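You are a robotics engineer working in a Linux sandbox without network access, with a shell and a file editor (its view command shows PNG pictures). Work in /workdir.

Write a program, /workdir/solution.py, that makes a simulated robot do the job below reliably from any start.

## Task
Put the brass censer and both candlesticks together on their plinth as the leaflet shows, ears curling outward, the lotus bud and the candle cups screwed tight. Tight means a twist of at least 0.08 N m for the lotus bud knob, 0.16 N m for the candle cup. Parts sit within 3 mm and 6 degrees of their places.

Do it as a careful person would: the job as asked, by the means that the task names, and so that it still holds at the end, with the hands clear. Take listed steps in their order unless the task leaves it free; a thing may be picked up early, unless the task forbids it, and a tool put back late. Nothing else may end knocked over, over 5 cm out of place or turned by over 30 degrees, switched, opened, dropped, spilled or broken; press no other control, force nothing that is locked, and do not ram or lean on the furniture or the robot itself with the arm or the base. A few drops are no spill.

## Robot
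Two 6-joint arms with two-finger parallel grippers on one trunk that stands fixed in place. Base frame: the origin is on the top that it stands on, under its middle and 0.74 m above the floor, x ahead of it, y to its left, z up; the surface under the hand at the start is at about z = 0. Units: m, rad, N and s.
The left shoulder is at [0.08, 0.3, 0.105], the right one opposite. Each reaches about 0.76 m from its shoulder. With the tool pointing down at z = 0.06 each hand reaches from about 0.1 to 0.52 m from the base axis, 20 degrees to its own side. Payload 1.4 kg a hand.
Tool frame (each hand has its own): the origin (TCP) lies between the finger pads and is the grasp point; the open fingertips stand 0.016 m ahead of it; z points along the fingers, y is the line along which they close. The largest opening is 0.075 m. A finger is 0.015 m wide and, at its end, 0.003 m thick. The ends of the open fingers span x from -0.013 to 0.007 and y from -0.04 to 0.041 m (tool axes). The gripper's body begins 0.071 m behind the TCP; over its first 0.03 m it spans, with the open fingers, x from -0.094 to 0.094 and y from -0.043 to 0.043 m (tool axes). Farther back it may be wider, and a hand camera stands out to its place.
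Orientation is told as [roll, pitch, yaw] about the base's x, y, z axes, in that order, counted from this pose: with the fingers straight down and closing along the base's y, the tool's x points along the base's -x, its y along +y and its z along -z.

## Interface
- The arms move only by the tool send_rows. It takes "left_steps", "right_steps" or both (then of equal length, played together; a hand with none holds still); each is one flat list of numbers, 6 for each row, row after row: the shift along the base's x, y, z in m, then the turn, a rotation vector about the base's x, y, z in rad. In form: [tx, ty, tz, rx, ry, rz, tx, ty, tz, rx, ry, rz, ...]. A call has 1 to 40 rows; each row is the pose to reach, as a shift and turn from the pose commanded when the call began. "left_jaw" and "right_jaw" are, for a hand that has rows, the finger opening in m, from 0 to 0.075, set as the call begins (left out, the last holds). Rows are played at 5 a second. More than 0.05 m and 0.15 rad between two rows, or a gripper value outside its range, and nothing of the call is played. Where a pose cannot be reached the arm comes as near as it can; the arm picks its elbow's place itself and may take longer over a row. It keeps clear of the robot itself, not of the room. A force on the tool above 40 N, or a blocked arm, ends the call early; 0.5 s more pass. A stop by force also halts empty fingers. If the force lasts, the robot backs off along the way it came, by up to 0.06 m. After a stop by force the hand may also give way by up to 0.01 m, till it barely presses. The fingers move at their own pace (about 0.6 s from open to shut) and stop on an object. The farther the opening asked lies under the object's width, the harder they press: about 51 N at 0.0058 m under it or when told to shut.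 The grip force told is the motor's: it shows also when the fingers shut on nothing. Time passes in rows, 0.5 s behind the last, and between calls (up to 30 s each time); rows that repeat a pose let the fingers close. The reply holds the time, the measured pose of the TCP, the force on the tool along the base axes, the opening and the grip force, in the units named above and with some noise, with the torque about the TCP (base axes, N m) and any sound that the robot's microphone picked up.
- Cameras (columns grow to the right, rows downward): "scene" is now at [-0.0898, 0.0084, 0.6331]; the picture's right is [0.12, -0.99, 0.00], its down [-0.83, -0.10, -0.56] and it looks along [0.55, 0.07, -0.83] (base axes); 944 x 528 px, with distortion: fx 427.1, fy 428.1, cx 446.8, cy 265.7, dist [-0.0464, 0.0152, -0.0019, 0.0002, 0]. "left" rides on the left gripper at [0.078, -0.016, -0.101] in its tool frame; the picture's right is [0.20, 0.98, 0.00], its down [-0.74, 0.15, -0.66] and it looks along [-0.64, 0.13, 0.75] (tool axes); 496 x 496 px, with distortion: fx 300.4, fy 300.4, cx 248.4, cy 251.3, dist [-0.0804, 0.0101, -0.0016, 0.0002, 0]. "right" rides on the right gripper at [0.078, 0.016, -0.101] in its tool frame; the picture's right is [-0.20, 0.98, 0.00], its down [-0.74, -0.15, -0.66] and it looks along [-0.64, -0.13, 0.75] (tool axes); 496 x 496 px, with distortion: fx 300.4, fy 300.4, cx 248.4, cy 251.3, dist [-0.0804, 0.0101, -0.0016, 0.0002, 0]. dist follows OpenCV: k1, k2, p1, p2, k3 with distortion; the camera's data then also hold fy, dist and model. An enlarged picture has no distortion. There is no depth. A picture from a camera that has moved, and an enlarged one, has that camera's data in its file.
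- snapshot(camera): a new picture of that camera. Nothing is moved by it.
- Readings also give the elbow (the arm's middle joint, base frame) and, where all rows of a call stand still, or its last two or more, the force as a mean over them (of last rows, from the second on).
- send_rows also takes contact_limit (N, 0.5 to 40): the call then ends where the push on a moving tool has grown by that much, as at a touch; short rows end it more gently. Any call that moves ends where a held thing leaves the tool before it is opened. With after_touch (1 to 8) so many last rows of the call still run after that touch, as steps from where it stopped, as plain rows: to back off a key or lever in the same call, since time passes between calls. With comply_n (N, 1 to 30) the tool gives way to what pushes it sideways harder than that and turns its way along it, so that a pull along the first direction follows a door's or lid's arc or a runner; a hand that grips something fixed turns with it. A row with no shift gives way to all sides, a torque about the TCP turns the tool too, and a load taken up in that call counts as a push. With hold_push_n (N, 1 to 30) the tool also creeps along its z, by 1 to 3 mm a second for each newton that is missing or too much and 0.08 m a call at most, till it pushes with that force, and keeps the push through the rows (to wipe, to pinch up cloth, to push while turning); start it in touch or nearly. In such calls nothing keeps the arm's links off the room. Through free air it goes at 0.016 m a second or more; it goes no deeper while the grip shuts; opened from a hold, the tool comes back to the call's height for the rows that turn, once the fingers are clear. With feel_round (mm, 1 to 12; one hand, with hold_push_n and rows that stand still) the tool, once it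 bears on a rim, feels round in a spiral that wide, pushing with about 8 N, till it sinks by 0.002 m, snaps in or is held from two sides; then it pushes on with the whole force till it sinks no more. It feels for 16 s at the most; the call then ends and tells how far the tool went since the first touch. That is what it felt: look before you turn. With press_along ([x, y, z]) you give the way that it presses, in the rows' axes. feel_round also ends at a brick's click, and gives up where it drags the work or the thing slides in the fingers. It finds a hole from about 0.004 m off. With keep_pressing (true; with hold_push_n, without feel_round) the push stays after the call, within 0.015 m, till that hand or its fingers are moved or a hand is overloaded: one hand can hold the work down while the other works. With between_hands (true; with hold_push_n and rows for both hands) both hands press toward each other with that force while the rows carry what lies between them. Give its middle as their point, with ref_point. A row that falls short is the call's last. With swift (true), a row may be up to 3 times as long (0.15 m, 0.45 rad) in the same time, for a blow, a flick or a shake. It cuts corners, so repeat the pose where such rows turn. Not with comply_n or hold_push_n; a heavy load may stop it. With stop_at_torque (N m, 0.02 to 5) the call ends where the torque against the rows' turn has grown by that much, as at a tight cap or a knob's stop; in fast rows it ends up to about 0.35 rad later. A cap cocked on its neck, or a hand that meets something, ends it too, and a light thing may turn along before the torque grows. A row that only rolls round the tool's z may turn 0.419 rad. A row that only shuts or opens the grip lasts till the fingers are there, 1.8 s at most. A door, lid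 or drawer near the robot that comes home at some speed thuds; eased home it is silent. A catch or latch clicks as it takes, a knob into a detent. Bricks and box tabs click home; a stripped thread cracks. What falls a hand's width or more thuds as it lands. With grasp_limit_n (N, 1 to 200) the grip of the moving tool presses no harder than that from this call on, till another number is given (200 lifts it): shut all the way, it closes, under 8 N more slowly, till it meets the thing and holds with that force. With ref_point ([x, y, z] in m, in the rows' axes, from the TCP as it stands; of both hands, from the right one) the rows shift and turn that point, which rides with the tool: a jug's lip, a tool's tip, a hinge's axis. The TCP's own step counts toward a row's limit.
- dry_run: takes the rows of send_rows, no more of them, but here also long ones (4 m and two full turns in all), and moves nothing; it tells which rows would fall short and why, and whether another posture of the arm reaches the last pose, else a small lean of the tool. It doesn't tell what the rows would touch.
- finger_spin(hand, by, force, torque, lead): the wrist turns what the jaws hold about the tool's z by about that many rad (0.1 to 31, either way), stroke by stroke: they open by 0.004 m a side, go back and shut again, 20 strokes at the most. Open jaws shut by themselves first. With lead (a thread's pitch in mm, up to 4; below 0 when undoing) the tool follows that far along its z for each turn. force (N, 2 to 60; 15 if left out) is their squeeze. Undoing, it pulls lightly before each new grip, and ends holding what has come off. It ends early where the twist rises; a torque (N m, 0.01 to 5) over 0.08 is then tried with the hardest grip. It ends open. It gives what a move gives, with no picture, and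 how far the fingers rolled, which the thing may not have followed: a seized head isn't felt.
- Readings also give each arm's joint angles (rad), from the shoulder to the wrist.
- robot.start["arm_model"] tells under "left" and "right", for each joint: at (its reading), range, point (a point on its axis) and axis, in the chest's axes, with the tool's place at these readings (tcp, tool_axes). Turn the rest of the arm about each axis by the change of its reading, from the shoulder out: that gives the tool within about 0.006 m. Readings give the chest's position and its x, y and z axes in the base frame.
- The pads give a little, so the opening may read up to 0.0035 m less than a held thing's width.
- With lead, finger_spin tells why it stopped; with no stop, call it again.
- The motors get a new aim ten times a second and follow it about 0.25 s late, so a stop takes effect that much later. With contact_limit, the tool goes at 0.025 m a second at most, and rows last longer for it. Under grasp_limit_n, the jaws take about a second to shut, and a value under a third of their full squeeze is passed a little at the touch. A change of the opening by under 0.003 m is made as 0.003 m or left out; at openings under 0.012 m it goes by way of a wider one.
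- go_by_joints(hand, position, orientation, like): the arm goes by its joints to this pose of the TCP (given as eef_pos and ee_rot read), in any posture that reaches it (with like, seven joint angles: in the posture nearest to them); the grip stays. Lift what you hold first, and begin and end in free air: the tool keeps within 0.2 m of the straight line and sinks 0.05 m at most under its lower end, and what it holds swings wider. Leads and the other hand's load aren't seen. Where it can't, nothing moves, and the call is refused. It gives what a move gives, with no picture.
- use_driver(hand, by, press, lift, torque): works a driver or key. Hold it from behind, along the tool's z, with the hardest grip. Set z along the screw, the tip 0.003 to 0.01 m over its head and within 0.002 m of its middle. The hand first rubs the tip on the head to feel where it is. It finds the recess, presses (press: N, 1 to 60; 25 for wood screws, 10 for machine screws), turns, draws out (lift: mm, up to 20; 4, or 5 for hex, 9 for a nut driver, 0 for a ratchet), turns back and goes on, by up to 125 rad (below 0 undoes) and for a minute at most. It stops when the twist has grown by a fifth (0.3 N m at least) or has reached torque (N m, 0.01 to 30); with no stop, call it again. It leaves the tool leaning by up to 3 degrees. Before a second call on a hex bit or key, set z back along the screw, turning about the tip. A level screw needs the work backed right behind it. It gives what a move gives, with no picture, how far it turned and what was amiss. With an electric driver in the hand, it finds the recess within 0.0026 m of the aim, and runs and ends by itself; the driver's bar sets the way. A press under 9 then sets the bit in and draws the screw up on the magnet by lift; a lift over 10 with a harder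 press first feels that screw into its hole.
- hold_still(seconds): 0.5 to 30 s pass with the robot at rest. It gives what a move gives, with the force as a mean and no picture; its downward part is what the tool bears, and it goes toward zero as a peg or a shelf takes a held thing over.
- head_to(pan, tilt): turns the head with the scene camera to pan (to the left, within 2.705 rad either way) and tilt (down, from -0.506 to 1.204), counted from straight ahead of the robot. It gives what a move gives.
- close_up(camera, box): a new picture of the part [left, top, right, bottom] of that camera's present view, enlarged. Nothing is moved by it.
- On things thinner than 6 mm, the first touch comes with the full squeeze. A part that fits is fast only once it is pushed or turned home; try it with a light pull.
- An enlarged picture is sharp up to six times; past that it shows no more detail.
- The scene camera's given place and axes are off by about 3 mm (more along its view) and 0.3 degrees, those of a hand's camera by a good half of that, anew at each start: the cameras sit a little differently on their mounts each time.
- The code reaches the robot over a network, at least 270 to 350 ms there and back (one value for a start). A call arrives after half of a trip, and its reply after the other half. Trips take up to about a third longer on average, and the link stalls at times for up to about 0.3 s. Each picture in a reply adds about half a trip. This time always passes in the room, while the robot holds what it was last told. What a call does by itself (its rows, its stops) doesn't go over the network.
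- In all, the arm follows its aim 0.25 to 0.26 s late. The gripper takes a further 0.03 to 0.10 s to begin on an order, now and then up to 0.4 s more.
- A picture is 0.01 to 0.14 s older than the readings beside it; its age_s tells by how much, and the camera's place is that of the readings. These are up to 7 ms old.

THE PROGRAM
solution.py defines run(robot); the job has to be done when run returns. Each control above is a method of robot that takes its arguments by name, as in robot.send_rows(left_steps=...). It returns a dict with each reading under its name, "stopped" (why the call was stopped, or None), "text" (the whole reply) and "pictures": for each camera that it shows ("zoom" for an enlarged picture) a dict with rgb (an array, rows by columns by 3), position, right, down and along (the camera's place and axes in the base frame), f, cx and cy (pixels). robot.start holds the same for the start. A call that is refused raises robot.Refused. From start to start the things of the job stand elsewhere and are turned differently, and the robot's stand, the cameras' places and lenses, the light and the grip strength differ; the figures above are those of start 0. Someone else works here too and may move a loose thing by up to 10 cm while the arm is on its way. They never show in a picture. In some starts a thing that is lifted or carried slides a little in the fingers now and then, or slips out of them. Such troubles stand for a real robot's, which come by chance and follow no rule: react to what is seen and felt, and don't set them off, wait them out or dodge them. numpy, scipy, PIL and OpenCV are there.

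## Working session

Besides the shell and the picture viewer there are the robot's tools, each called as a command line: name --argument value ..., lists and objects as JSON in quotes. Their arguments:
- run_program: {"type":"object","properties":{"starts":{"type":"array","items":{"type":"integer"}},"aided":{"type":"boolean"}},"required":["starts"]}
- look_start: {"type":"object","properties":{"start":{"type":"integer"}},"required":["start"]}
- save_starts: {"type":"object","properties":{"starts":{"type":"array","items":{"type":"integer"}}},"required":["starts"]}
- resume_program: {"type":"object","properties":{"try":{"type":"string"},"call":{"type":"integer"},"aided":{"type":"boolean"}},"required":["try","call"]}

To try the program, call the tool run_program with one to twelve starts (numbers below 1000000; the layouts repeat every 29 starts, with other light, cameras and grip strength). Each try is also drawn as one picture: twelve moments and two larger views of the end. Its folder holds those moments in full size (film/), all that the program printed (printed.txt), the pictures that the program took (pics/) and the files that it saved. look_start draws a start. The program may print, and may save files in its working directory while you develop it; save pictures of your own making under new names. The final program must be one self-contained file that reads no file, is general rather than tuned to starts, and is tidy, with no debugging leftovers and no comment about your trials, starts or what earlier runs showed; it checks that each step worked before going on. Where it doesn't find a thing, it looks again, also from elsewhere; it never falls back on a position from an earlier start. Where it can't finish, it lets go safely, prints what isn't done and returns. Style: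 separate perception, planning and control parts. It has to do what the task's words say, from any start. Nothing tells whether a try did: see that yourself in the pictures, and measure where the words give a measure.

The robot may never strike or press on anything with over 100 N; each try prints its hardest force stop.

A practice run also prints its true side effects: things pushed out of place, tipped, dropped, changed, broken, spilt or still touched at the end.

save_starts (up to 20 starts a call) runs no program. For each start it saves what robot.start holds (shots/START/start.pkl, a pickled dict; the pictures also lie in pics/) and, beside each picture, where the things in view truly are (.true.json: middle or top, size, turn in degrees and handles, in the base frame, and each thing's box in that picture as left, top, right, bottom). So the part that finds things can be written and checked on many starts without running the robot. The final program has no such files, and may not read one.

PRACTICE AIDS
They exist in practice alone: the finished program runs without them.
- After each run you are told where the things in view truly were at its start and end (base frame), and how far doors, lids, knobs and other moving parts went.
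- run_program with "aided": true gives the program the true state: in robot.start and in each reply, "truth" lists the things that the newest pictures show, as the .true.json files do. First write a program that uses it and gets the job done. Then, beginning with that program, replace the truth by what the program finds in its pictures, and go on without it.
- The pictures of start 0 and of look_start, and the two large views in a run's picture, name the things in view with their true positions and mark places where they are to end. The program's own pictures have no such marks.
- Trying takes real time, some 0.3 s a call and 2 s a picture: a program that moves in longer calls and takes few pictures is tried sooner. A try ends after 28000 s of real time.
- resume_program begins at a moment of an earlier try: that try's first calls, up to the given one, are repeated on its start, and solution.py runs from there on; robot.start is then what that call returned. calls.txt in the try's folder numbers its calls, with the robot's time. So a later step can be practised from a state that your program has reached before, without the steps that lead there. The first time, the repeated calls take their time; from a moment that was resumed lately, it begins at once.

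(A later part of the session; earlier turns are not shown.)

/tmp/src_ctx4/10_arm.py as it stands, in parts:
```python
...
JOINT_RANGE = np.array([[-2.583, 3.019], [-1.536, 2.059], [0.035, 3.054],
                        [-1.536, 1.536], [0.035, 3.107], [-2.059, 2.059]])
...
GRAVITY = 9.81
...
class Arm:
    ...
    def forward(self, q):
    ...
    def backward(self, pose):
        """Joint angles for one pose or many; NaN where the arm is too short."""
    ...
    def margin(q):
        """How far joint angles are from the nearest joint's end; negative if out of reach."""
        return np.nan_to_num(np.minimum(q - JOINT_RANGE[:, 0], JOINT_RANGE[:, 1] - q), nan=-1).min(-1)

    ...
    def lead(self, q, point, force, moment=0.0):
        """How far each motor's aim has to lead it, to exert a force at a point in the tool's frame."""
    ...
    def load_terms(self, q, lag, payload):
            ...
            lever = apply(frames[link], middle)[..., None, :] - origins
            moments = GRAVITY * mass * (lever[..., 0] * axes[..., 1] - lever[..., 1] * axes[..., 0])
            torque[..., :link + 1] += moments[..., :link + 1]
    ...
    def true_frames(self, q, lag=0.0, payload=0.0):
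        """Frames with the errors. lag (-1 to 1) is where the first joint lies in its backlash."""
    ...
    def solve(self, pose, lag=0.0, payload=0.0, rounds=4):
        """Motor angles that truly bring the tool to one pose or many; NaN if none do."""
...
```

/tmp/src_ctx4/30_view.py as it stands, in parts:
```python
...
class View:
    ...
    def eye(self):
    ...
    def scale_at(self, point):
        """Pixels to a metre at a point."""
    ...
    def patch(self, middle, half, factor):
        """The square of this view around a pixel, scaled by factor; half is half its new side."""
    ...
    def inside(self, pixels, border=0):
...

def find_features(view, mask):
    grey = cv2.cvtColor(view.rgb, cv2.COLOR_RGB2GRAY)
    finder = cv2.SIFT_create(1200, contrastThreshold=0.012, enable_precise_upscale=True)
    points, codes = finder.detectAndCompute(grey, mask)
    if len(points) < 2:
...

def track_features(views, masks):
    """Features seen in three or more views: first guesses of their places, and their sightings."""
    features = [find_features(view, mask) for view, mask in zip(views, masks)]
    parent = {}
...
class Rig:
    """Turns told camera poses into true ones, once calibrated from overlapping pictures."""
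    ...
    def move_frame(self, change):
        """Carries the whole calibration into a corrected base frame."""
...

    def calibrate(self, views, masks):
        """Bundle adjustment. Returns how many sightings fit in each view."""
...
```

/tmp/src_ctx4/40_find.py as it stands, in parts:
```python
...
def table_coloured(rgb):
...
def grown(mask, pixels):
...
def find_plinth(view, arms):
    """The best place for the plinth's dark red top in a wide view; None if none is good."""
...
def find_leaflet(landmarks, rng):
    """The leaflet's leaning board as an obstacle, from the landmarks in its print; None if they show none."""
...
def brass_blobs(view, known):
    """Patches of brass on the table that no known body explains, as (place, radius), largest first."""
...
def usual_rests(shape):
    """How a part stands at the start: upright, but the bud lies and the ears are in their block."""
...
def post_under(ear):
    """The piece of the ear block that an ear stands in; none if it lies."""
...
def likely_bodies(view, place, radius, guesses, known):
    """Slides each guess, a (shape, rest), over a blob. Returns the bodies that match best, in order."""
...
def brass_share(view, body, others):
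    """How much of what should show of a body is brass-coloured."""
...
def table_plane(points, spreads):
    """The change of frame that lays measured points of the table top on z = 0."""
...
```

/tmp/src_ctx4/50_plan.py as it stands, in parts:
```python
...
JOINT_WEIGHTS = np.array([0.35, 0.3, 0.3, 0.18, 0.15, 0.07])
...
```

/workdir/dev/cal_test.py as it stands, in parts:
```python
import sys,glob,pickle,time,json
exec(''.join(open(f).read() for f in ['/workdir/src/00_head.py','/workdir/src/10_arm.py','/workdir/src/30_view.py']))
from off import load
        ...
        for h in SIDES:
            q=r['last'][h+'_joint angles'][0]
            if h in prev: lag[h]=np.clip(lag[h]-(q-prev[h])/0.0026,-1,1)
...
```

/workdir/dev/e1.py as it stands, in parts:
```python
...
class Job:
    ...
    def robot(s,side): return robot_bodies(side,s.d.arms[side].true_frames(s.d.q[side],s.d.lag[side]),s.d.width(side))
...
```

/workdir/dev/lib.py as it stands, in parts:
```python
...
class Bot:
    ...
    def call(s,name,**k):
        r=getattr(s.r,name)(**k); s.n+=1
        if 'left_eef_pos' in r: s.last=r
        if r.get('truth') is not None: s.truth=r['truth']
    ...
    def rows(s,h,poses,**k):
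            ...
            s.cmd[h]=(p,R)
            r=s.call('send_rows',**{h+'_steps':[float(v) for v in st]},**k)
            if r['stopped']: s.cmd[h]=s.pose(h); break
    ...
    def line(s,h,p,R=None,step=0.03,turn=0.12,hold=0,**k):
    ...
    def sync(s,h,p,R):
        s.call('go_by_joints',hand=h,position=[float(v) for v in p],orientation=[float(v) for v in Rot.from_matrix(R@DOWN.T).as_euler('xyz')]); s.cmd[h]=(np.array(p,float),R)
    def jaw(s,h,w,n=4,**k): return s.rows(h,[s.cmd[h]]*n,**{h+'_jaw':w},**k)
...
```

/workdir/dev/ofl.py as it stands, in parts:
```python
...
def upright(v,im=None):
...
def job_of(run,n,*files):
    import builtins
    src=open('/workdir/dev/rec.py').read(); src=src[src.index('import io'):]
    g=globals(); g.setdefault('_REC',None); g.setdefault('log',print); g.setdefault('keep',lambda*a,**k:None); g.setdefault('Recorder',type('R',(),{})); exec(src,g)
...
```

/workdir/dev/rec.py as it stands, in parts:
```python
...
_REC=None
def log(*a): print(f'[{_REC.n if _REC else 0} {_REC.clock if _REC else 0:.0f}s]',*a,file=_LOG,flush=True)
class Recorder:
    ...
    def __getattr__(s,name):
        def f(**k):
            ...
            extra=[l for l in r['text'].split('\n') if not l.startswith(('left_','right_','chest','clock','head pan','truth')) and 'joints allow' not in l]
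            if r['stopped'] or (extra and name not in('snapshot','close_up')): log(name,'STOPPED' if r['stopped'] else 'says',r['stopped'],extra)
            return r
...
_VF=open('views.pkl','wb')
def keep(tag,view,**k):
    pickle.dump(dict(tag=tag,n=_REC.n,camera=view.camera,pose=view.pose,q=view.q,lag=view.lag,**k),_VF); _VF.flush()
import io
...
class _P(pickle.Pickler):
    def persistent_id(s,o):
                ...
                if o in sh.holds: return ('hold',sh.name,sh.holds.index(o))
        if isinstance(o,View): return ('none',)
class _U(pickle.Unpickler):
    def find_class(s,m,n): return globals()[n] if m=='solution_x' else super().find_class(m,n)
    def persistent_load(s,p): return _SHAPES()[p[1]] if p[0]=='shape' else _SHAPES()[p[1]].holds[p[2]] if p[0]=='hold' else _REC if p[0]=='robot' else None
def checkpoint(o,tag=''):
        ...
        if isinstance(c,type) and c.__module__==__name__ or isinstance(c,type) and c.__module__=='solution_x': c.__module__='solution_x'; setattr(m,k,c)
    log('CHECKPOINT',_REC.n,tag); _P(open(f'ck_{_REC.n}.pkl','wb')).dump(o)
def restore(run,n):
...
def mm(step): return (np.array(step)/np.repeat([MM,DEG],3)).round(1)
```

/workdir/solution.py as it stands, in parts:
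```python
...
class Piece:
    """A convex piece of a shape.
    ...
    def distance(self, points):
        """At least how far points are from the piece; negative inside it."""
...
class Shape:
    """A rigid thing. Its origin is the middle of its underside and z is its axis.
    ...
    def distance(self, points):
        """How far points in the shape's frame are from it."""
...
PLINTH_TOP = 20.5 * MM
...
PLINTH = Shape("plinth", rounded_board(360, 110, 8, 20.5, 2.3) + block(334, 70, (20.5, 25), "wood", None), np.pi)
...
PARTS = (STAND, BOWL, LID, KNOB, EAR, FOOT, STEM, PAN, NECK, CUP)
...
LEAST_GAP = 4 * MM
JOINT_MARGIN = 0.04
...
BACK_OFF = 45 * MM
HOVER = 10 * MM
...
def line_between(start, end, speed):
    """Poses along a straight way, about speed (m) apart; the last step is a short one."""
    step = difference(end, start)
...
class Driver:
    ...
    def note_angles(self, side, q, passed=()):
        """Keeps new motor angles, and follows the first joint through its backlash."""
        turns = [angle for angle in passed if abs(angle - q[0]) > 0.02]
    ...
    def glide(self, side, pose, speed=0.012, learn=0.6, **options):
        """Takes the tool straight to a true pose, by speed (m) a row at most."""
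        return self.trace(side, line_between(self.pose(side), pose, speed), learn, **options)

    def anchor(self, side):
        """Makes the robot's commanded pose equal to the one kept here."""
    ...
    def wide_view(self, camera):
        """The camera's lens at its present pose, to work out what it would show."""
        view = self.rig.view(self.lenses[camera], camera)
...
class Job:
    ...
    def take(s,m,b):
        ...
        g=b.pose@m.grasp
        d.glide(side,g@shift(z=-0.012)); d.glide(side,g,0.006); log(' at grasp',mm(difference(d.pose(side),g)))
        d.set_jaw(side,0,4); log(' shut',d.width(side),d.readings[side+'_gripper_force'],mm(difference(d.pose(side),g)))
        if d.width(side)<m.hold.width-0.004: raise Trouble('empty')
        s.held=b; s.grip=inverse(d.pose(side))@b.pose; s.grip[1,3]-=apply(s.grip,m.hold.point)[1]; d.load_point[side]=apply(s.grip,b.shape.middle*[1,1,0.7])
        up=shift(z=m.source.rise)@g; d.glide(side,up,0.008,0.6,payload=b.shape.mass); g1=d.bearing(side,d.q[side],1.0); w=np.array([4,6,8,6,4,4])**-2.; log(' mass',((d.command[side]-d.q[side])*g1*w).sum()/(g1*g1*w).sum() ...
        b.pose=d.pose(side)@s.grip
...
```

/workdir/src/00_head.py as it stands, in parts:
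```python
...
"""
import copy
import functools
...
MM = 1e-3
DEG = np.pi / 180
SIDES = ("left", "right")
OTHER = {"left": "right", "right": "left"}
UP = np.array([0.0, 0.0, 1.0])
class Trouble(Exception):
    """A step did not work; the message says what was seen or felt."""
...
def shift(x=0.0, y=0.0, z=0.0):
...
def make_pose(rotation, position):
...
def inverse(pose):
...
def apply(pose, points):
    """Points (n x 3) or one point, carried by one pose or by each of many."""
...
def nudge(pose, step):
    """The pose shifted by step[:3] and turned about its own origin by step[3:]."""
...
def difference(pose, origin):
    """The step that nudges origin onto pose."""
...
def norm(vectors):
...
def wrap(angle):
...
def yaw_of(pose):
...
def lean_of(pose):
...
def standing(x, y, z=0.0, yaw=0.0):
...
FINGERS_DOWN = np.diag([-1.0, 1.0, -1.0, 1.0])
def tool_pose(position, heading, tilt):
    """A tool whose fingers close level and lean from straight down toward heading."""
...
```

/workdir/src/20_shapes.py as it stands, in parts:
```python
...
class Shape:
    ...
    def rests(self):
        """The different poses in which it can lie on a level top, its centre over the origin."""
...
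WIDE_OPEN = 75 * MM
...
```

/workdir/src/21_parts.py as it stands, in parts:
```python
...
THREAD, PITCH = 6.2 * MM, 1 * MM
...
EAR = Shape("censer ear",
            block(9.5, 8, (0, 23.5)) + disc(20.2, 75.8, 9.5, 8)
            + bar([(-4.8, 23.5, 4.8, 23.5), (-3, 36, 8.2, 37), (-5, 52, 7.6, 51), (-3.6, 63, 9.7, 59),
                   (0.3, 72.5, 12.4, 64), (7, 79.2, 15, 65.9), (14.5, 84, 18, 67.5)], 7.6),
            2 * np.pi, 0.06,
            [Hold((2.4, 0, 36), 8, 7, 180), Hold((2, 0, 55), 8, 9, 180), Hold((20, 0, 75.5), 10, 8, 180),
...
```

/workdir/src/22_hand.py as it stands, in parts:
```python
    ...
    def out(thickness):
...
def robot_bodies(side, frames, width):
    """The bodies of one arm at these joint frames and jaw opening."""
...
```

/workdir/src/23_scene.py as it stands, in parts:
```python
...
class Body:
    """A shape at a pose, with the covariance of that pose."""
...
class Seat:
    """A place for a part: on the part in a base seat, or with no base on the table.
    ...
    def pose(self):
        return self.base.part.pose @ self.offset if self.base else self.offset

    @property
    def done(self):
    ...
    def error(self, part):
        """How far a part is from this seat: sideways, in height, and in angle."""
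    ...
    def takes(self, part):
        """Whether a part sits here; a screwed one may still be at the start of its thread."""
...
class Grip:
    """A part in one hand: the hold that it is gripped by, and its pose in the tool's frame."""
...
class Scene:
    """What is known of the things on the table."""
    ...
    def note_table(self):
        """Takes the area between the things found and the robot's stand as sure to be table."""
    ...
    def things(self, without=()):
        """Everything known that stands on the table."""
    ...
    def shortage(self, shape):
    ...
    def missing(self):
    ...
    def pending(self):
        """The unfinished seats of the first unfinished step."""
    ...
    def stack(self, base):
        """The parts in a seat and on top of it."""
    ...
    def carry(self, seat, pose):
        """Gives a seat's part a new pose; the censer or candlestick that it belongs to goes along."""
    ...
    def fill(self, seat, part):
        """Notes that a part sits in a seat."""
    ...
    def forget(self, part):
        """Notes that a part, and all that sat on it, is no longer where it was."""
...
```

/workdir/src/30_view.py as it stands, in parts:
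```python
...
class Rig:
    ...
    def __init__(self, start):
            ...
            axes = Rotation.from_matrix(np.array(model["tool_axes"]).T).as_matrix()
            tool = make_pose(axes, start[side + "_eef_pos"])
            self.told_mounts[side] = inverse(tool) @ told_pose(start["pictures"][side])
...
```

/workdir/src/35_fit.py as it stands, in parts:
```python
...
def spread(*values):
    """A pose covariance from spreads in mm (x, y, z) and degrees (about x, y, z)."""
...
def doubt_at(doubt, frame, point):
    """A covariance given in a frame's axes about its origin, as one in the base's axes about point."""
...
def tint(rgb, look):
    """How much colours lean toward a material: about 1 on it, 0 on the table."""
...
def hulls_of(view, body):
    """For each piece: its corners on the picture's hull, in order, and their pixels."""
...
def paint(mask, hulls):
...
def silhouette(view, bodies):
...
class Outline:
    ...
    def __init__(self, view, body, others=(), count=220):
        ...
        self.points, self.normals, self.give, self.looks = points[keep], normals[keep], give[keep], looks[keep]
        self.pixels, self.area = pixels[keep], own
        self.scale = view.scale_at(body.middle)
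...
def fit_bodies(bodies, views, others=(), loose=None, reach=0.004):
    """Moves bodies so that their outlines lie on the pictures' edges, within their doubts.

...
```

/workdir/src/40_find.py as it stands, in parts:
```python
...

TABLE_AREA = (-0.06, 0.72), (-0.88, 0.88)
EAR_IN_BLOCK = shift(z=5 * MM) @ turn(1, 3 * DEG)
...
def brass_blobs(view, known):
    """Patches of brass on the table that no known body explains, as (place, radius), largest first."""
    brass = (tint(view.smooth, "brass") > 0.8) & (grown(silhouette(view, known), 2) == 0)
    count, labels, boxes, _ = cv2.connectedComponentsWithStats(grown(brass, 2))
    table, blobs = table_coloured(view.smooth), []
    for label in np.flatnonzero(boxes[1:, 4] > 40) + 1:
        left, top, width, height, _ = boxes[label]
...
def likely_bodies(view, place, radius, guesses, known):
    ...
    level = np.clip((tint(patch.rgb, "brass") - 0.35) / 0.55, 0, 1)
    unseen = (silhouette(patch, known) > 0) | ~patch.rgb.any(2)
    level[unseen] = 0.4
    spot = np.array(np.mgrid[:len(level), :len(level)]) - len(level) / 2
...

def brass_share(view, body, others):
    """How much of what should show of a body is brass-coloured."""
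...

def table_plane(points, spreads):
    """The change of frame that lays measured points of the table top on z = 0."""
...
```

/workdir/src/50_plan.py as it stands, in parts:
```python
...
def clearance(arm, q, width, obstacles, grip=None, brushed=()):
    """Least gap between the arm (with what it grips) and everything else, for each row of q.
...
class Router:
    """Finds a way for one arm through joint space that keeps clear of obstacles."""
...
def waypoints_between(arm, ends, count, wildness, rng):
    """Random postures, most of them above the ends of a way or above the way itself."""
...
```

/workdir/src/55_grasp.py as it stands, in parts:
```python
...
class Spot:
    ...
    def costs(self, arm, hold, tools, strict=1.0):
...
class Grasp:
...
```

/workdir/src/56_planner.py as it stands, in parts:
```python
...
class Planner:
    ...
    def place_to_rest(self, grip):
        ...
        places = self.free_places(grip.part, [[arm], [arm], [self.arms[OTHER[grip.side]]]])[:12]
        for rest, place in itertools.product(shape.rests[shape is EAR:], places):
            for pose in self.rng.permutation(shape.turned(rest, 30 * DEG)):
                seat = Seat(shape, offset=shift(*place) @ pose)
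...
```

```bash
cd /workdir; python3 - <<'EOF'
s=open('/workdir/src/56_planner.py').read()
s=s.replace('''        for rest, place in itertools.product(shape.rests[shape is EAR:], places):
''','''        lowest = sorted(shape.rests, key=lambda rest: apply(rest, shape.centre)[2])[:2]
        for rest, place in itertools.product([np.eye(4)] * (shape is not EAR) + lowest, places):
''')
open('/workdir/src/56_planner.py','w').write(s)
EOF
cat > src/60_drive.py <<'EOF'
# =============================================================================
# Control: talking to the robot
# =============================================================================

def line_between(start, end, speed):
    """Poses along a straight way, about speed (m) apart; the last step is a short one."""
    step = difference(end, start)
    count = int(max(norm(step[:3]) / speed, norm(step[3:]) / min(6 * speed, 0.1))) + 1
    shares = np.r_[(np.arange(count) + 0.6) / count, 1.0]
    return np.array([nudge(start, share * step) for share in shares])


def step_sizes(poses):
    """Length and angle of each step in a row of poses."""
    spins = Rotation.from_matrix(poses[1:, :3, :3] @ np.swapaxes(poses[:-1, :3, :3], 1, 2))
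    return norm(np.diff(poses[:, :3, 3], axis=0)), spins.magnitude()


class Driver:
    """Keeps the robot's readings and commands, moves its hands, and takes its pictures.

    A hand's payload is what its motors' aims are set to bear, in kg; a negative one presses down.
    """

    BACKLASH = 0.0026
    FRICTION = np.array([3, 5, 3, 4, 3, 4]) * 1e-3

    def __init__(self, robot):
        self.robot = robot
        self.rig = Rig(robot.start)
        self.arms = self.rig.arms
        self.readings = robot.start
        self.q = {side: self.read_angles(side) for side in SIDES}
        self.command = dict(self.q)
        self.lag = dict.fromkeys(SIDES, 0.0)
        self.payload = dict.fromkeys(SIDES, 0.0)
        self.load_point = {side: np.zeros(3) for side in SIDES}
        self.trim = {side: np.zeros(6) for side in SIDES}
        self.lenses = dict(robot.start["pictures"])

    def read_angles(self, side):
        spin = Rotation.from_euler("xyz", self.readings[side + "_ee_rot"]).as_matrix()
        q = self.arms[side].backward(make_pose(spin, self.readings[side + "_eef_pos"]) @ FINGERS_DOWN)
        return np.delete(self.readings[side + "_joint angles"], 2) if np.isnan(q).any() else q

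    def frames(self, side):
        """Where the arm's joints and its tool truly are."""
        return self.arms[side].true_frames(self.q[side], self.lag[side], self.payload[side])

    def pose(self, side):
        return self.frames(side)[6]

    def width(self, side):
        return self.readings[side + "_width"]

    def call(self, name, passed=None, **arguments):
        try:
            reply = getattr(self.robot, name)(**arguments)
        except self.robot.Refused as refusal:
            raise Trouble(f"the robot refused {name}: {refusal}") from refusal
        if "left_eef_pos" in reply:
            self.readings = reply
            for side in SIDES:
                self.note_angles(side, self.read_angles(side), (passed or {}).get(side, []))
        return reply

    def note_angles(self, side, q, passed=()):
        """Keeps new motor angles, and follows the first joint through its backlash."""
        turns = [angle for angle in passed if abs(angle - q[0]) > 0.02]
        for step in np.diff([self.q[side][0], *turns, q[0]]):
            self.lag[side] = float(np.clip(self.lag[side] - step / self.BACKLASH, -1, 1))
        self.q[side] = q

    def play(self, side, path, jaw=None, **options):
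        """Plays rows of motor aims. Returns why they were stopped, if they were."""
        arm, corners = self.arms[side], np.r_[[self.command[side]], path]
        lengths, angles = step_sizes(arm.forward(corners))
        counts = np.maximum(lengths / 0.044, angles / 0.138).astype(int) + 1
        path = np.concatenate([np.linspace(a, b, n + 1)[1:] for a, b, n in zip(corners, corners[1:], counts)])
        if jaw is not None:
            options[side + "_jaw"] = float(jaw)
        for rows in np.array_split(path, range(40, len(path), 40)):
            origin = arm.forward(self.command[side])
            options[side + "_steps"] = np.ravel([difference(pose, origin) for pose in arm.forward(rows)]).tolist()
            reply = self.call("send_rows", {side: rows[:, 0]}, **options)
            self.command[side] = rows[-1]
            stopped = reply["stopped"] or ("out of reach" if "out of reach" in reply["text"] else None)
            if stopped:
                self.relax(side)
                return stopped
        return None

    def relax(self, side):
        """Sets the robot's command, and the one kept here, to where the arm is."""
        self.payload[side], self.trim[side] = max(self.payload[side], 0.0), np.zeros(6)
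        limits = JOINT_RANGE + [0.01, -0.01]
        self.command[side] = np.clip(self.q[side] + self.bearing(side, self.q[side]), *limits.T)
        pose = self.arms[side].forward(self.command[side])
        angles = Rotation.from_matrix((pose @ FINGERS_DOWN)[:3, :3]).as_euler("xyz")
        with contextlib.suppress(Trouble):
            self.call("go_by_joints", hand=side, position=pose[:3, 3].tolist(), orientation=angles.tolist(),
                      like=np.insert(self.command[side], 2, 0).tolist())

    def bearing(self, side, q, payload=None):
        """The lead of the motors' aims that bears a payload."""
        payload = self.payload[side] if payload is None else payload
        return self.arms[side].lead(q, self.load_point[side], np.multiply.outer(payload, GRAVITY * UP))

    def swing(self, side, waypoints, speed=0.035, jaw=None):
        """Takes the arm along a polyline of joint angles, easing in and out."""
        corners = np.r_[[self.q[side]], np.reshape(waypoints, (-1, 6))]
        dense = np.concatenate([np.linspace(a, b, 12, endpoint=False) for a, b in zip(corners, corners[1:])]
                               + [corners[-1:]])
        lengths, angles = step_sizes(self.arms[side].forward(dense))
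        cost = np.r_[0, np.cumsum(np.maximum(lengths / speed, angles / 0.125) + 1e-9)]
        ramp = 0.35 * np.arange(1.0, np.ceil(cost[-1]) + 3)
        pace = np.minimum(1, np.minimum(ramp, ramp[::-1]))
        q = np.array([np.interp(np.cumsum(pace) / pace.sum() * cost[-1], cost, column) for column in dense.T]).T
        self.trim[side] = np.zeros(6)
        return self.play(side, q + self.bearing(side, q), jaw)

    def trace(self, side, poses, payloads=None, learn=0.0, **options):
        """Takes the tool through true poses, making up for load, friction and backlash.

        learn is how much of the miss at the end is trimmed away from now on.
        """
        arm = self.arms[side]
        payloads = np.broadcast_to(self.payload[side] if payloads is None else payloads, len(poses))
        last, *q = arm.solve(np.r_[[self.pose(side)], poses], 0.0, np.r_[self.payload[side], payloads])
        if (arm.margin(np.array(q)) < -0.03).any():
            raise Trouble(f"the {side} arm cannot follow its way")
        senses = [np.zeros(6)]
        for angles in q:
            moved = np.clip(np.nan_to_num(angles - last) / 0.002, -1, 1)
            senses.append(np.clip(senses[-1] + 2 * moved * (abs(moved) > 0.4), -1, 1))
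            last = np.where(abs(moved) <= 0.4, last, angles)
        senses, q = np.array(senses[1:]), np.array(q)
        q[:, 0] += arm.errors[48] * (senses[:, 0] - self.lag[side] * (1 - abs(senses[:, 0])))
        self.payload[side] = float(payloads[-1])
        stopped = self.play(side, q + self.bearing(side, q, payloads) + self.trim[side] + senses * self.FRICTION,
                            **options)
        if not stopped:
            self.trim[side] = self.trim[side] + learn * (q[-1] - self.q[side])
        return stopped

    def glide(self, side, pose, speed=0.012, learn=0.6, payload=None, late=False, **options):
        """Takes the tool straight to a true pose, by speed (m) a row at most.

        A new payload is taken up in the first rows, or with late in the last ones.
        """
        poses, old = line_between(self.pose(side), pose, speed), self.payload[side]
        ramp = (len(poses) - 2, len(poses)) if late else (0, min(3, len(poses)))
        payloads = np.interp(np.arange(len(poses)) + 1, ramp, (old, old if payload is None else payload))
        return self.trace(side, poses, payloads, learn, **options)

    def set_jaw(self, side, width):
        return self.play(side, np.tile(self.command[side], (4, 1)), width)

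    def turn_head(self, pan, tilt):
        self.call("head_to", pan=float(pan), tilt=float(tilt))
        return self.snapshot("scene")

    def snapshot(self, camera):
        self.lenses[camera] = self.call("snapshot", camera=camera)["pictures"][camera]
        return self.view_of(self.lenses[camera], camera)

    def view_of(self, picture, camera):
        if camera != "scene":
            self.note_angles(camera, self.rig.view(picture, camera).q)
        return self.rig.view(picture, camera, self.lag.get(camera, 0.0), self.payload.get(camera, 0.0))

    def wide_view(self, camera):
        """The camera's lens at its present pose, to work out what it would show."""
        view = self.rig.view(self.lenses[camera], camera)
        if camera != "scene":
            view.pose = self.pose(camera) @ self.rig.mounts[camera]
        return view

    def close_up(self, camera, points, border=0.012):
        """An enlarged picture of points with a border (m) around them; None if they are out of view."""
        wide = self.wide_view(camera)
        pixels = wide.pixels(points)
        pixels = pixels[wide.inside(pixels, -40)]
        if not len(pixels):
            return None
        pad = border * wide.scale_at(np.mean(points, 0))
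        low, high = pixels.min(0) - pad, pixels.max(0) + pad
        half = np.minimum(np.maximum((high - low) / 2, wide.size.min() / 12), wide.size / 2)
        middle = np.clip((low + high) / 2, half, wide.size - half)
        box = np.round(np.r_[middle - half, middle + half]).astype(int).tolist()
        return self.view_of(self.call("close_up", camera=camera, box=box)["pictures"]["zoom"], camera)


class Mover:
    """Takes the arms through free air."""

    def __init__(self, driver, scene, rng):
        self.driver, self.scene, self.rng = driver, scene, rng

    def grip(self, side):
        return self.scene.grip if self.scene.grip and self.scene.grip.side == side else None

    def bodies(self, side):
        """An arm as it stands, with the part in its hand."""
        frames, grip = self.driver.frames(side), self.grip(side)
        if grip:
            grip.part.pose = frames[6] @ grip.pose
        return robot_bodies(side, frames, self.driver.width(side)) + ([grip.part] if grip else [])

    def obstacles(self, side):
        return self.scene.things() + self.bodies(OTHER[side])

    def gaps(self, side, q):
        return clearance(self.driver.arms[side], q, self.driver.width(side), self.obstacles(side), self.grip(side))

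    def route(self, side, goal, jaw=0.0):
        """Postures, close together, along a clear way to a goal."""
        start = self.driver.q[side]
        if np.isnan(goal).any():
            raise Trouble(f"the {side} arm does not reach there")
        corners = Router(self.driver.arms[side], start, goal, max(jaw, self.driver.width(side)), self.obstacles(side),
                         self.grip(side)).route(self.rng)
        if corners is None:
            raise Trouble(f"the {side} arm has no clear way")
        return np.concatenate([np.linspace(a, b, 11)[1:] for a, b in zip([start, *corners], corners)])

    def follow(self, side, route, jaw=None):
        grip = self.grip(side)
        self.check(side, self.driver.swing(side, route, 0.028 if grip else 0.038, jaw))

    def check(self, side, stopped=None):
        """Raises Trouble if the part has left the hand, or the move was stopped."""
        grip = self.grip(side)
        if grip and (self.driver.width(side) < 0.35 * grip.hold.width or "left the tool" in str(stopped)):
            self.scene.forget(grip.part)
            self.driver.payload[side] = 0.0
            raise Trouble(f"the {grip.part.shape.name} slipped out of the fingers")
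        if stopped:
            raise Trouble(f"the {side} arm was stopped: {stopped}")

    def travel(self, side, goal, jaw=None):
        if abs(self.driver.q[side] - goal).max() > 0.03:
            self.follow(side, self.route(side, goal, jaw or 0.0), jaw)

    def rise(self, side):
        """Takes a hand up above all parts by a short way."""
        arm, q = self.driver.arms[side], self.driver.q[side]
        if self.driver.pose(side)[2, 3] > 0.21:
            return
        postures = waypoints_between(arm, np.array([q, q]), 200, 0.7, self.rng)
        postures = postures[(arm.forward(postures)[:, 2, 3] > 0.22) & (self.gaps(side, postures) > 0.02)]
        if len(postures):
            self.travel(side, postures[norm((postures - q) * JOINT_WEIGHTS).argmin()])

    def park(self, side, place=PARKED):
        if self.scene.missing():
            self.rise(side)
        self.travel(side, raised_posture(self.driver.arms[side], *place))


EOF
sed -i 's/^import copy$/import contextlib\nimport copy/' src/00_head.py
grep -n "payload" src/10_arm.py
```

```text
105:    def load_terms(self, q, lag, payload):
110:        for link, mass, middle in LINK_MASSES + ((6, payload, (0, 0, 0)),):
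118:    def true_frames(self, q, lag=0.0, payload=0.0):
120:        torque, rest = self.load_terms(q, lag, payload)
123:    def true_pose(self, q, lag=0.0, payload=0.0):
124:        return self.true_frames(q, lag, payload)[6]
126:    def solve(self, pose, lag=0.0, payload=0.0, rounds=4):
130:            q = q + wrap(goal - self.backward(self.true_pose(q, lag, payload)))
```

```bash
cd /workdir; python3 - <<'EOF'
s=open('/workdir/src/10_arm.py').read()
s=s.replace("moments = GRAVITY * mass * (lever[..., 0] * axes[..., 1] - lever[..., 1] * axes[..., 0])","moments = GRAVITY * np.expand_dims(mass, -1) * np.cross(lever, axes)[..., 2]")
open('/workdir/src/10_arm.py','w').write(s)
s=open('/workdir/src/23_scene.py').read()
s=s.replace('''        return self.base.part.pose @ self.offset if self.base else self.offset

''','''        return self.raised(0.0)

    def raised(self, height):
        return (self.base.part.pose if self.base else np.eye(4)) @ shift(z=height) @ self.offset

''')
open('/workdir/src/23_scene.py','w').write(s)
s=open('/workdir/src/35_fit.py').read()
s=s.replace("self.pixels, self.area = pixels[keep], own","self.pixels = pixels[keep]")
open('/workdir/src/35_fit.py','w').write(s)
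s=open('/workdir/src/40_find.py').read()
s=s.replace('''    table, blobs = table_coloured(view.smooth), []
''','''    table = table_coloured(view.smooth) | (silhouette(view, [body for body in known if body.shape is PLINTH]) > 0)
    blobs = []
''')
s=s.replace('''    brass = (tint(view.smooth, "brass") > 0.8) & (grown(silhouette(view, known), 2) == 0)
''','''    explained = silhouette(view, [body for body in known if body.shape is not PLINTH])
    brass = (tint(view.smooth, "brass") > 0.8) & (grown(explained, 2 if view.camera == "scene" else 7) == 0)
''')
s=s.replace('''    unseen = (silhouette(patch, known) > 0) | ~patch.rgb.any(2)
''','''    unseen = (silhouette(patch, [body for body in known if body.shape.look != "wood"]) > 0) | ~patch.rgb.any(2)
''')
a=s.index('def brass_share('); b=s.index('def table_plane(')
s=s[:a]+'''def brass_shown(view, bodies, others):
    """For each body: how much of it shows beside all else, and how much of that is brass-coloured."""
    masks = [paint(np.zeros(view.size[::-1], np.uint8),
                   [hull for hull, piece in zip(hulls_of(view, body), body.shape.pieces) if piece.look == "brass"])
             for body in bodies]
    alone = sum(masks, silhouette(view, [other for other in others if other.shape.look != "wood"])) == 1
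    shares = []
    for body, mask in zip(bodies, masks):
        colours = view.rgb[alone & (mask > 0)]
        shown = len(colours) / max(mask.sum(), 1) * view.inside(view.pixels(body.box)).mean()
        shares.append((shown, (tint(colours, "brass") > 0.5).sum() / max(len(colours), 1)))
    return shares


def identify(view, place, radius, guesses, known):
    """The part that best explains a blob in an enlarged view; None if none does."""
    bodies = likely_bodies(view, place, radius, guesses, known)
    for body in bodies:
        tilt = 0.3 if lean_of(body.pose) < DEG else 2 if post_under(body) else 8
        body.doubt = spread(4, 4, 1.5, tilt, tilt, 10)
        others = known + post_under(body)
        found = fit_bodies([body], [view], others, [spread(0.01, 0.01, 0.01, 1e-3, 1e-3, 1e-3)], 3 * MM)
        shown = len(found[0, 0][0]) / found[0, 0][0].whole if found else 0.0
        body.support *= min(1.0, brass_shown(view, [body], others)[0][1] / 0.75, shown / 0.55)
    return max((body for body in bodies if body.support > SURE), key=lambda body: body.evidence, default=None)


def merged(bodies):
    """Bodies that sit on one another as one, in the frame of the first, set upright."""
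    frame = bodies[0].pose
    pieces = [Piece(apply(inverse(frame) @ body.pose, piece.corners), piece.look, piece.give, piece.round)
              for body in bodies for piece in body.shape.pieces]
    return Body(bodies[0].shape if len(bodies) == 1 else Shape("stack", pieces), standing(*frame[:3, 3], yaw_of(frame)))


'''+s[b:].rstrip('\n')+'\n\n\n'
s=s.replace('''TABLE_AREA =''','''SURE, LIKELY = 0.7, 0.5
TABLE_AREA =''')
open('/workdir/src/40_find.py','w').write(s)
EOF
cat > src/70_look.py <<'EOF'
# =============================================================================
# Control: keeping an eye on things
# =============================================================================

class Lookout:
    """Takes pictures and keeps the scene up to date from them."""

    TOUR = ((0.32, 0.42, 0.23, -0.7, 0.75, -0.3), (0.41, 0.36, 0.24, -0.83, 0.6, 0.7),
            (0.3, 0.33, 0.22, -0.44, 0.78, -0.35), (0.35, 0.29, 0.25, -0.91, 0.78, -0.35),
            (0.36, 0.27, 0.21, -0.48, 0.36, -0.27), (0.37, 0.25, 0.26, -0.35, 0.49, 0.53),
            (0.3, 0.16, 0.22, -0.9, 0.55, 0.24), (0.24, 0.08, 0.21, -0.54, 0.68, -0.71),
            (0.26, 0.06, 0.23, -0.09, 0.73, 0.16), (0.4, 0.02, 0.21, -0.44, 0.52, 0.18),
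            (0.42, 0.13, 0.26, 0.23, 0.6, -0.38), (0.36, 0.17, 0.21, 0.1, 0.48, 0.24))
    HEAD_TOUR = (0.4, 0.75), (-0.4, 0.75), (0, 0.6), (0, 0.95)
    HEAD_SEARCH = (0, 1.05), (0.9, 1.0), (-0.9, 1.0)
    HAND_SEARCH = [(0.21, heading, 0.23, 0.5) for heading in (1.7, 1.1, 0.5, -0.1, -0.7)]
    LOOSE = {"scene": spread(0.7, 0.7, 0.7, 0.03, 0.03, 0.03), "left": spread(0.05, 0.05, 0.05, 0.01, 0.01, 0.01),
             "right": spread(0.05, 0.05, 0.05, 0.01, 0.01, 0.01)}

    def __init__(self, driver, scene, mover, rng):
        self.driver, self.scene, self.mover, self.rng = driver, scene, mover, rng
        self.puzzles = []

    def blockers(self, without=()):
        bodies = self.scene.things() + self.mover.bodies("left") + self.mover.bodies("right")
        return [body for body in bodies if body not in without]

    # --- Getting to know the robot and the table

    def survey(self):
        """Calibrates the arms and cameras, and finds all things."""
        views = self.calibrate()
        leaflet = find_leaflet(self.driver.rig.landmarks, self.rng)
        self.scene.fixtures += [leaflet] if leaflet else []
        self.search()
        if not self.scene.plinth.part:
            raise Trouble("the plinth is nowhere to be seen")
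        self.level(views)
        self.measure_plinth(self.scene.plinth.part)
        self.scene.note_table()

    def calibrate(self):
        """Takes overlapping pictures with all cameras and adjusts the rig to them; returns the views."""
        driver, views = self.driver, []
        for side, arm in driver.arms.items():
            place = driver.pose(side)[:2, 3]
            driver.swing(side, [arm.backward(tool_pose([*place, *way[:1]], 0, way[1])) for way in ((0.165, 0.15), (0.23, 0.6))])
            driver.relax(side)
            self.mover.travel(side, raised_posture(arm, *PARKED))
        views += [driver.turn_head(*direction) for direction in self.HEAD_TOUR]
        views.append(driver.close_up("scene", np.array([[0.55, 0.25, 0.1], [0.55, -0.25, 0.1]]), 0.05))
        for side, arm in driver.arms.items():
            for x, y, z, heading, tilt, roll in self.TOUR:
                tool = tool_pose([x, y * arm.sign, z], heading * arm.sign, tilt) @ turn(2, roll * arm.sign)
                self.mover.travel(side, arm.backward(tool))
                views.append(driver.snapshot(side))
            self.mover.travel(side, raised_posture(arm, *PARKED))
        fitting = driver.rig.calibrate(views, [past_fingers(view) for view in views])
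        log("cal", fitting)  #D
        if np.median(fitting) < 15:
            raise Trouble("the pictures show too little to calibrate the arms")
        return views

    def level(self, views):
        """Lays the calibrated frame's z = 0 on the table, as the standing parts show it from several sides."""
        points, spreads, masks = [], [], [past_fingers(view) for view in views]
        for part in [part for part in self.scene.loose if lean_of(part.pose) < DEG]:
            seeing = [view for view, mask in zip(views, masks) if view.inside(pixels := view.pixels(part.box)).all()
                      and mask[tuple(pixels.astype(int).T[::-1])].all()]
            seeing = [views[0]] + sorted(seeing, key=lambda view: -view.scale_at(part.middle))[:4]
            probe = Body(part.shape, part.pose, spread(4, 4, 5, 0.3, 0.3, 3))
            fit_bodies([probe], seeing, self.scene.things([part]), reach=6 * MM)
            if probe.support > SURE - 0.1:
                points.append(probe.pose[:3, 3])
                spreads.append(np.hypot(probe.doubt[2, 2] ** 0.5, 0.4 * MM))
        change = table_plane(np.reshape(points, (-1, 3)), np.array(spreads))
        log("level", mm(difference(change, np.eye(4))), "rest", (apply(change, np.reshape(points, (-1, 3)))[:, 2] / MM).round(1), (np.array(spreads) / MM).round(1))  #D
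        self.driver.rig.move_frame(change)
        eye = self.driver.wide_view("scene").eye
        for body in self.scene.things():
            height, ray = body.pose[2, 3] * (lean_of(body.pose) > DEG), apply(change, body.pose[:3, 3]) - eye
            body.pose = make_pose(body.pose[:3, :3], eye + ray * (height - eye[2]) / ray[2])

    def measure_plinth(self, plinth):
        self.face(plinth.middle, 150)
        views = [self.driver.close_up("scene", apply(plinth.pose, [[x, 0, PLINTH_TOP]]), 0.085) for x in (-0.125, 0, 0.125)]
        plinth.pose, plinth.doubt = standing(*plinth.pose[:2, 3], 0, yaw_of(plinth.pose)), spread(5, 5, 0.5, 0.1, 0.1, 2)
        self.fit([plinth], [view for view in views if view], [self.scene.plinth.part], 9 * MM, "plinth")

    # --- Finding things

    def search(self):
        """Looks until all is found: from the head with the arms out of the way, then from the hands."""
        for place in (PARKED, PARKED_IN_FRONT):
            for side in SIDES:
                self.mover.park(side, place)
            for direction in self.HEAD_SEARCH:
                self.scan(self.driver.turn_head(*direction))
                if self.scene.plinth.part and not self.scene.missing():
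                    return
            self.check_seats()
        for side, arm in self.driver.arms.items():
            self.mover.park(OTHER[side])
            for place in self.HAND_SEARCH:
                if self.scene.missing():
                    with contextlib.suppress(Trouble):
                        self.mover.travel(side, raised_posture(arm, *place), WIDE_OPEN)
                    self.scan(self.driver.snapshot(side))

    def review(self, side, point):
        """Looks around a point from the head and from a hand. Returns whether anything has changed."""
        view = self.face(point) or self.driver.snapshot("scene")
        return self.scan(view) | self.scan(self.driver.snapshot(side))

    def scan(self, view):
        """Forgets the parts that a wide view shows to be gone, and notes new ones. Returns whether there were any."""
        scene = self.scene
        if not scene.plinth.part:
            scene.plinth.part = find_plinth(view, self.blockers())
        before = [part for part in scene.things() if part.shape.holds]
        shares = dict(zip(before, brass_shown(view, before, self.blockers(before))))
        log("  scan", view.camera, [(p.shape.name[-4:], round(float(a), 2), round(float(b), 2)) for p, (a, b) in shares.items() if a > 0.3 and b < 0.75])  #D
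        keep("scan", view, bodies=[(b.shape.name, b.pose) for b in scene.things()], qs=dict(self.driver.q))  #D
        for part, (shown, brass) in shares.items():
            if shown > 0.35 and brass < 0.45:
                scene.forget(part)
        tried = [] if scene.missing() else list(self.puzzles)
        while blobs := [(place, radius) for place, radius in brass_blobs(view, self.blockers())
                        if all(norm(place - other) > 0.012 for other in tried)]:
            tried.append(blobs[0][0])
            part = self.examine(view.camera, *blobs[0])
            if not part:
                self.puzzles.append(blobs[0][0])
                continue
            scene.loose.append(part)
            scene.fixtures += post_under(part)
            if scene.shortage(part.shape) < 0:
                twins = [twin for twin in scene.loose if twin.shape is part.shape]
                unseen = [twin for twin in twins if twin in shares and shares[twin][0] <= 0.35]
                for twin in unseen or [min(twins, key=lambda twin: twin.support)]:
                    scene.forget(twin)
        return set(before) != {part for part in scene.things() if part.shape.holds}

    def examine(self, camera, place, radius):
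        """The part that a patch of brass is: standing as usual, or else a missing one that has fallen."""
        view, known, plinth = self.driver.close_up(camera, place[None], radius + 0.035), self.blockers(), self.scene.plinth.part
        if view is None:
            return None
        part = identify(view, place, radius, [(shape, rest) for shape in PARTS for rest in usual_rests(shape)], known)
        if not part and self.scene.table is not None:
            on_plinth = plinth.shape.distance(apply(inverse(plinth.pose), place[None]))[0] < 0.01
            part = identify(view, place, radius, [(shape, shift(z=height) @ rest) for shape in self.scene.missing()
                                                  for rest in shape.rests for height in (0, PLINTH_TOP)[:1 + on_plinth]], known)
        log("  blob", camera, place.round(3), round(radius, 3), part and (part.shape.name, part.pose[:3, 3].round(4), round(part.support, 2), round(lean_of(part.pose) / DEG)))  #D
        keep("blob", view, place=place, radius=radius, bodies=[(b.shape.name, b.pose) for b in self.scene.things()], qs=dict(self.driver.q), post=[(part.shape.name, part.pose)] if part else [])  #D
        return part

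    def check_plinth(self):
        """Finds the plinth anew; if it has been moved, all that is on it goes along."""
        known = self.scene.plinth.part
        found = find_plinth(self.face(known.middle, 150) or self.driver.snapshot("scene"), self.blockers([known]))
        if found:
            offset = inverse(known.pose) @ found.pose
            found.pose = found.pose @ turn(2, np.pi * (offset[0, 0] < 0))
            self.measure_plinth(found)
            if found.support > LIKELY and norm(difference(found.pose, known.pose) * [1, 1, 0, 0, 0, 0.15]) > 3 * MM:
                self.scene.carry(self.scene.plinth, found.pose)

    def check_seats(self):
        """Looks whether missing parts are in or on their seats."""
        for seat in self.scene.seats if self.scene.table is not None else ():
            if not seat.part and seat.base.part and self.scene.shortage(seat.shape) > 0:
                heights = {0.0, THREAD * (seat.twist > 0), min(seat.entry, 0.02)}
                parts = [Body(seat.shape, seat.raised(height), spread(3, 3, 1.5, 4, 4, 4)) for height in heights]
                views = self.zooms([], np.concatenate([part.box for part in parts]))
                for part in parts:
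                    self.fit([part], views, tag="seat")
                part = max(parts, key=lambda part: part.support)
                if part.support > SURE and brass_shown(views[0], [part], [])[0][1] > 0.7:
                    self.settle(seat, part)

    def settle(self, seat, part):
        """Notes a part as seated if it is, and else as loose."""
        self.scene.forget(part)
        self.scene.fill(seat if seat.base and seat.takes(part) else Seat(part.shape), part)

    # --- Measuring things

    def face(self, point, border=70):
        """Turns the head to a point unless that is well in view; returns the new view, if any."""
        view = self.driver.wide_view("scene")
        if view.inside(view.pixels(point), border):
            return None
        way = point - view.eye
        return self.driver.turn_head(np.arctan2(way[1], way[0]), min(1.2, np.arctan2(-way[2], norm(way[:2]))))

    def zooms(self, sides, points):
        self.face(points.mean(0))
        views = [self.driver.close_up(camera, points, 0.009) for camera in ["scene", *sides]]
        return [view for view in views if view]

    def fit(self, bodies, views, without=(), reach=4 * MM, tag=""):
        others = self.blockers([*bodies, *without])
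        prior = [(b.shape if b.shape.name == "stack" else b.shape.name, b.pose, b.doubt) for b in bodies]  #D
        found = fit_bodies(bodies, views, others, [self.LOOSE[view.camera] for view in views], reach)
        log_fit(self, tag, bodies, views, prior, found, without, reach)  #D

    def locate(self, part, side):
        """Measures a loose part from the hand that is about to take it."""
        tilt = 0.25 if lean_of(part.pose) < 1.5 * DEG else 2 if part.shape is EAR else 5
        part.doubt = spread(3, 3, 1.5, tilt, tilt, 4)
        self.fit([part], self.zooms([side], part.box), reach=9 * MM, tag="locate")
        if part.support < LIKELY:
            self.scene.forget(part)
            raise Trouble(f"the {part.shape.name} is not where it was")

    def guide(self, seat):
        """What a seat is on, as one body, and the parts that this is made of."""
        base = self.scene.plinth
        parts = [base.part] if seat.base is base else [p for p in self.scene.stack(seat.base) if p is not seat.part]
        guide = merged(parts)
        guide.doubt = spread(1.2, 1.2, 0.8, 0.12, 0.12, 0.15 if seat.base is base else 1.5)
        return guide, parts

    def around(self, seat):
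        """Points around the mouth of a seat."""
        span = 0.05 if seat.base is self.scene.plinth else 0.03
        return apply(seat.raised(seat.entry - 0.02), [(x, y, 0) for x in (-span, span) for y in (-span, span)])

    def measure_grip(self, seat=None, sides=()):
        """Measures how the gripped part sits in the hand, and with it the seat that it is near."""
        grip = self.scene.grip
        part, tool = grip.part, self.driver.pose(grip.side)
        part.pose = tool @ grip.pose
        views = self.zooms([grip.side, *sides], np.r_[part.box, self.around(seat)] if seat else part.box)
        guide, members = self.guide(seat) if seat else (None, [])
        slid = [(0, 0)] + list(itertools.product((0, 5 * MM, 10 * MM), (0, -12 * DEG, 12 * DEG, -25 * DEG, 25 * DEG)))[1:]
        tries = []
        for drop, swing in slid:
            pivot = make_pose(tool[:3, :3], apply(part.pose, grip.hold.point))
            pose = shift(z=-drop) @ pivot @ turn(1, swing) @ inverse(pivot) @ part.pose
            bodies = [Body(part.shape, pose, doubt_at(spread(2, 1, 2, 1.5, 4, 1.5), pivot, pose[:3, 3]))]
            bodies += [copy.copy(guide)] if seat else []
            self.fit(bodies, views, [part] + members, tag="grip")
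            tries.append(bodies)
            if bodies[0].support > SURE - 0.05 * (len(tries) == 1):
                break
        bodies = max(tries, key=lambda bodies: bodies[0].support + 0.05 * (bodies is tries[0]))
        if bodies[0].support < LIKELY - 0.1:
            raise Trouble(f"the {part.shape.name} cannot be made out in the hand")
        part.pose = bodies[0].pose
        grip.pose = inverse(self.driver.pose(grip.side)) @ part.pose
        if seat:
            self.note_guide(seat, bodies[1])

    def note_guide(self, seat, guide):
        if guide.support < LIKELY - 0.15:
            raise Trouble(f"the {seat.base.shape.name} is not where it was")
        self.scene.carry(seat.base, guide.pose)

    def inspect(self, seat, sides):
        """Measures how a part sits in its seat."""
        part = seat.part
        guide, members = self.guide(seat)
        probe = Body(part.shape, part.pose, spread(1.5, 1.5, 1.5, *[3 if part.shape is EAR else 1] * 2, 3))
        self.fit([probe, guide], self.zooms(sides, np.r_[part.box, self.around(seat)]), [part] + members, tag="inspect")
        if probe.support < LIKELY - 0.1:
            self.scene.forget(part)
            raise Trouble(f"the {part.shape.name} is not seen in its seat")
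        self.note_guide(seat, guide)
        part.pose = probe.pose
        log("  SEAT", part.shape.name, (np.array(seat.error(part)) / [MM, MM, DEG]).round(1))  #D
        self.settle(seat, part)
        if not seat.part:
            raise Trouble(f"the {part.shape.name} does not sit right")


EOF
python3 - <<'EOF'
s=open('/workdir/src/30_view.py').read()
s=s.replace('''def find_features(view, mask):''','''def past_fingers(view):
    """The part of a wide picture that open fingers leave free."""
    mask = np.full(view.size[::-1], view.camera == "scene", np.uint8)
    width, height = view.size
    mask[:int(0.37 * height)] = mask[:int(0.75 * height), int(0.37 * width):int(0.63 * width)] = 1
    return mask


def find_features(view):''')
s=s.replace("finder.detectAndCompute(grey, mask)","finder.detectAndCompute(grey, past_fingers(view))")
s=s.replace("def track_features(views, masks):","def track_features(views):").replace("[find_features(view, mask) for view, mask in zip(views, masks)]","[find_features(view) for view in views]")
s=s.replace("def calibrate(self, views, masks):","def calibrate(self, views):").replace("track_features(views, masks)","track_features(views)")
open('/workdir/src/30_view.py','w').write(s)
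s=open('/workdir/src/70_look.py').read()
s=s.replace("driver.rig.calibrate(views, [past_fingers(view) for view in views])","driver.rig.calibrate(views)")
open('/workdir/src/70_look.py','w').write(s)
EOF
cat > src/75_hands.py <<'EOF'
# =============================================================================
# Control: taking, seating and screwing
# =============================================================================

class Hands:
    """The work at the parts. engaged tells which hands are at one, with the hold that each uses."""

    STAND_OFF = 0.12
    LIGHT_PRESS, FIRM_PRESS = 3.0, 16.0
    TAPS = np.array([(0, 0), (0, 0), (0.8, 0), (-0.8, 0), (0, 0.8), (0, -0.8)]) * MM

    def __init__(self, driver, scene, mover, lookout, planner):
        self.driver, self.scene, self.mover, self.lookout, self.planner = driver, scene, mover, lookout, planner
        self.engaged, self.free_height = {}, None

    def glide(self, side, pose, *arguments, **options):
        self.mover.check(side, self.driver.glide(side, pose, *arguments, **options))

    def approach(self, side, tool, jaw=None):
        """Takes a hand to a pose, and looks from a way off whether things still stand as known."""
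        arm = self.driver.arms[side]
        route = self.mover.route(side, arm.solve(tool, 0.0, self.driver.payload[side]), jaw or 0.0)
        far = np.flatnonzero(norm(arm.forward(route)[:, :3, 3] - tool[:3, 3]) > self.STAND_OFF)
        pause = min(far[-1] + 1, len(route) - 1) if len(far) else 0
        if pause:
            self.mover.follow(side, route[:pause], jaw and min(jaw, self.driver.width(side)))
        if self.lookout.review(side, tool[:3, 3]):
            raise Trouble("things have been moved")
        self.mover.follow(side, route[pause:], jaw)

    def enter(self, grasp, tool):
        """Brings the open fingers around a part from in front of it."""
        side = grasp.side
        if norm(apply(inverse(tool), self.driver.pose(side)[:3, 3])[:2]) > 5 * MM:
            self.glide(side, tool @ shift(z=-BACK_OFF))
        self.engaged[side] = grasp.hold
        self.glide(side, tool @ shift(z=-12 * MM))
        self.glide(side, tool, 0.006)

    def check_width(self, side, hold, name):
        log("  shut", self.driver.width(side), self.driver.readings[side + "_gripper_force"])  #D
        if abs(self.driver.width(side) + MM - hold.width) > 4.5 * MM:
            raise Trouble(f"the fingers have not shut on the {name}")

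    def shut_on(self, part, grasp):
        """Grips a measured part; returns the grip."""
        side, tool = grasp.side, part.pose @ grasp.pose
        self.enter(grasp, tool)
        log("  at grasp", mm(difference(self.driver.pose(side), tool)))  #D
        pose = inverse(self.driver.pose(side)) @ part.pose
        self.mover.check(side, self.driver.set_jaw(side, 0.0))
        self.check_width(side, grasp.hold, part.shape.name)
        pose[1, 3] -= apply(pose, grasp.hold.point)[1]
        self.driver.load_point[side] = apply(pose, part.shape.centre)
        return Grip(side, part, grasp.hold, pose)

    def open_and_leave(self, side):
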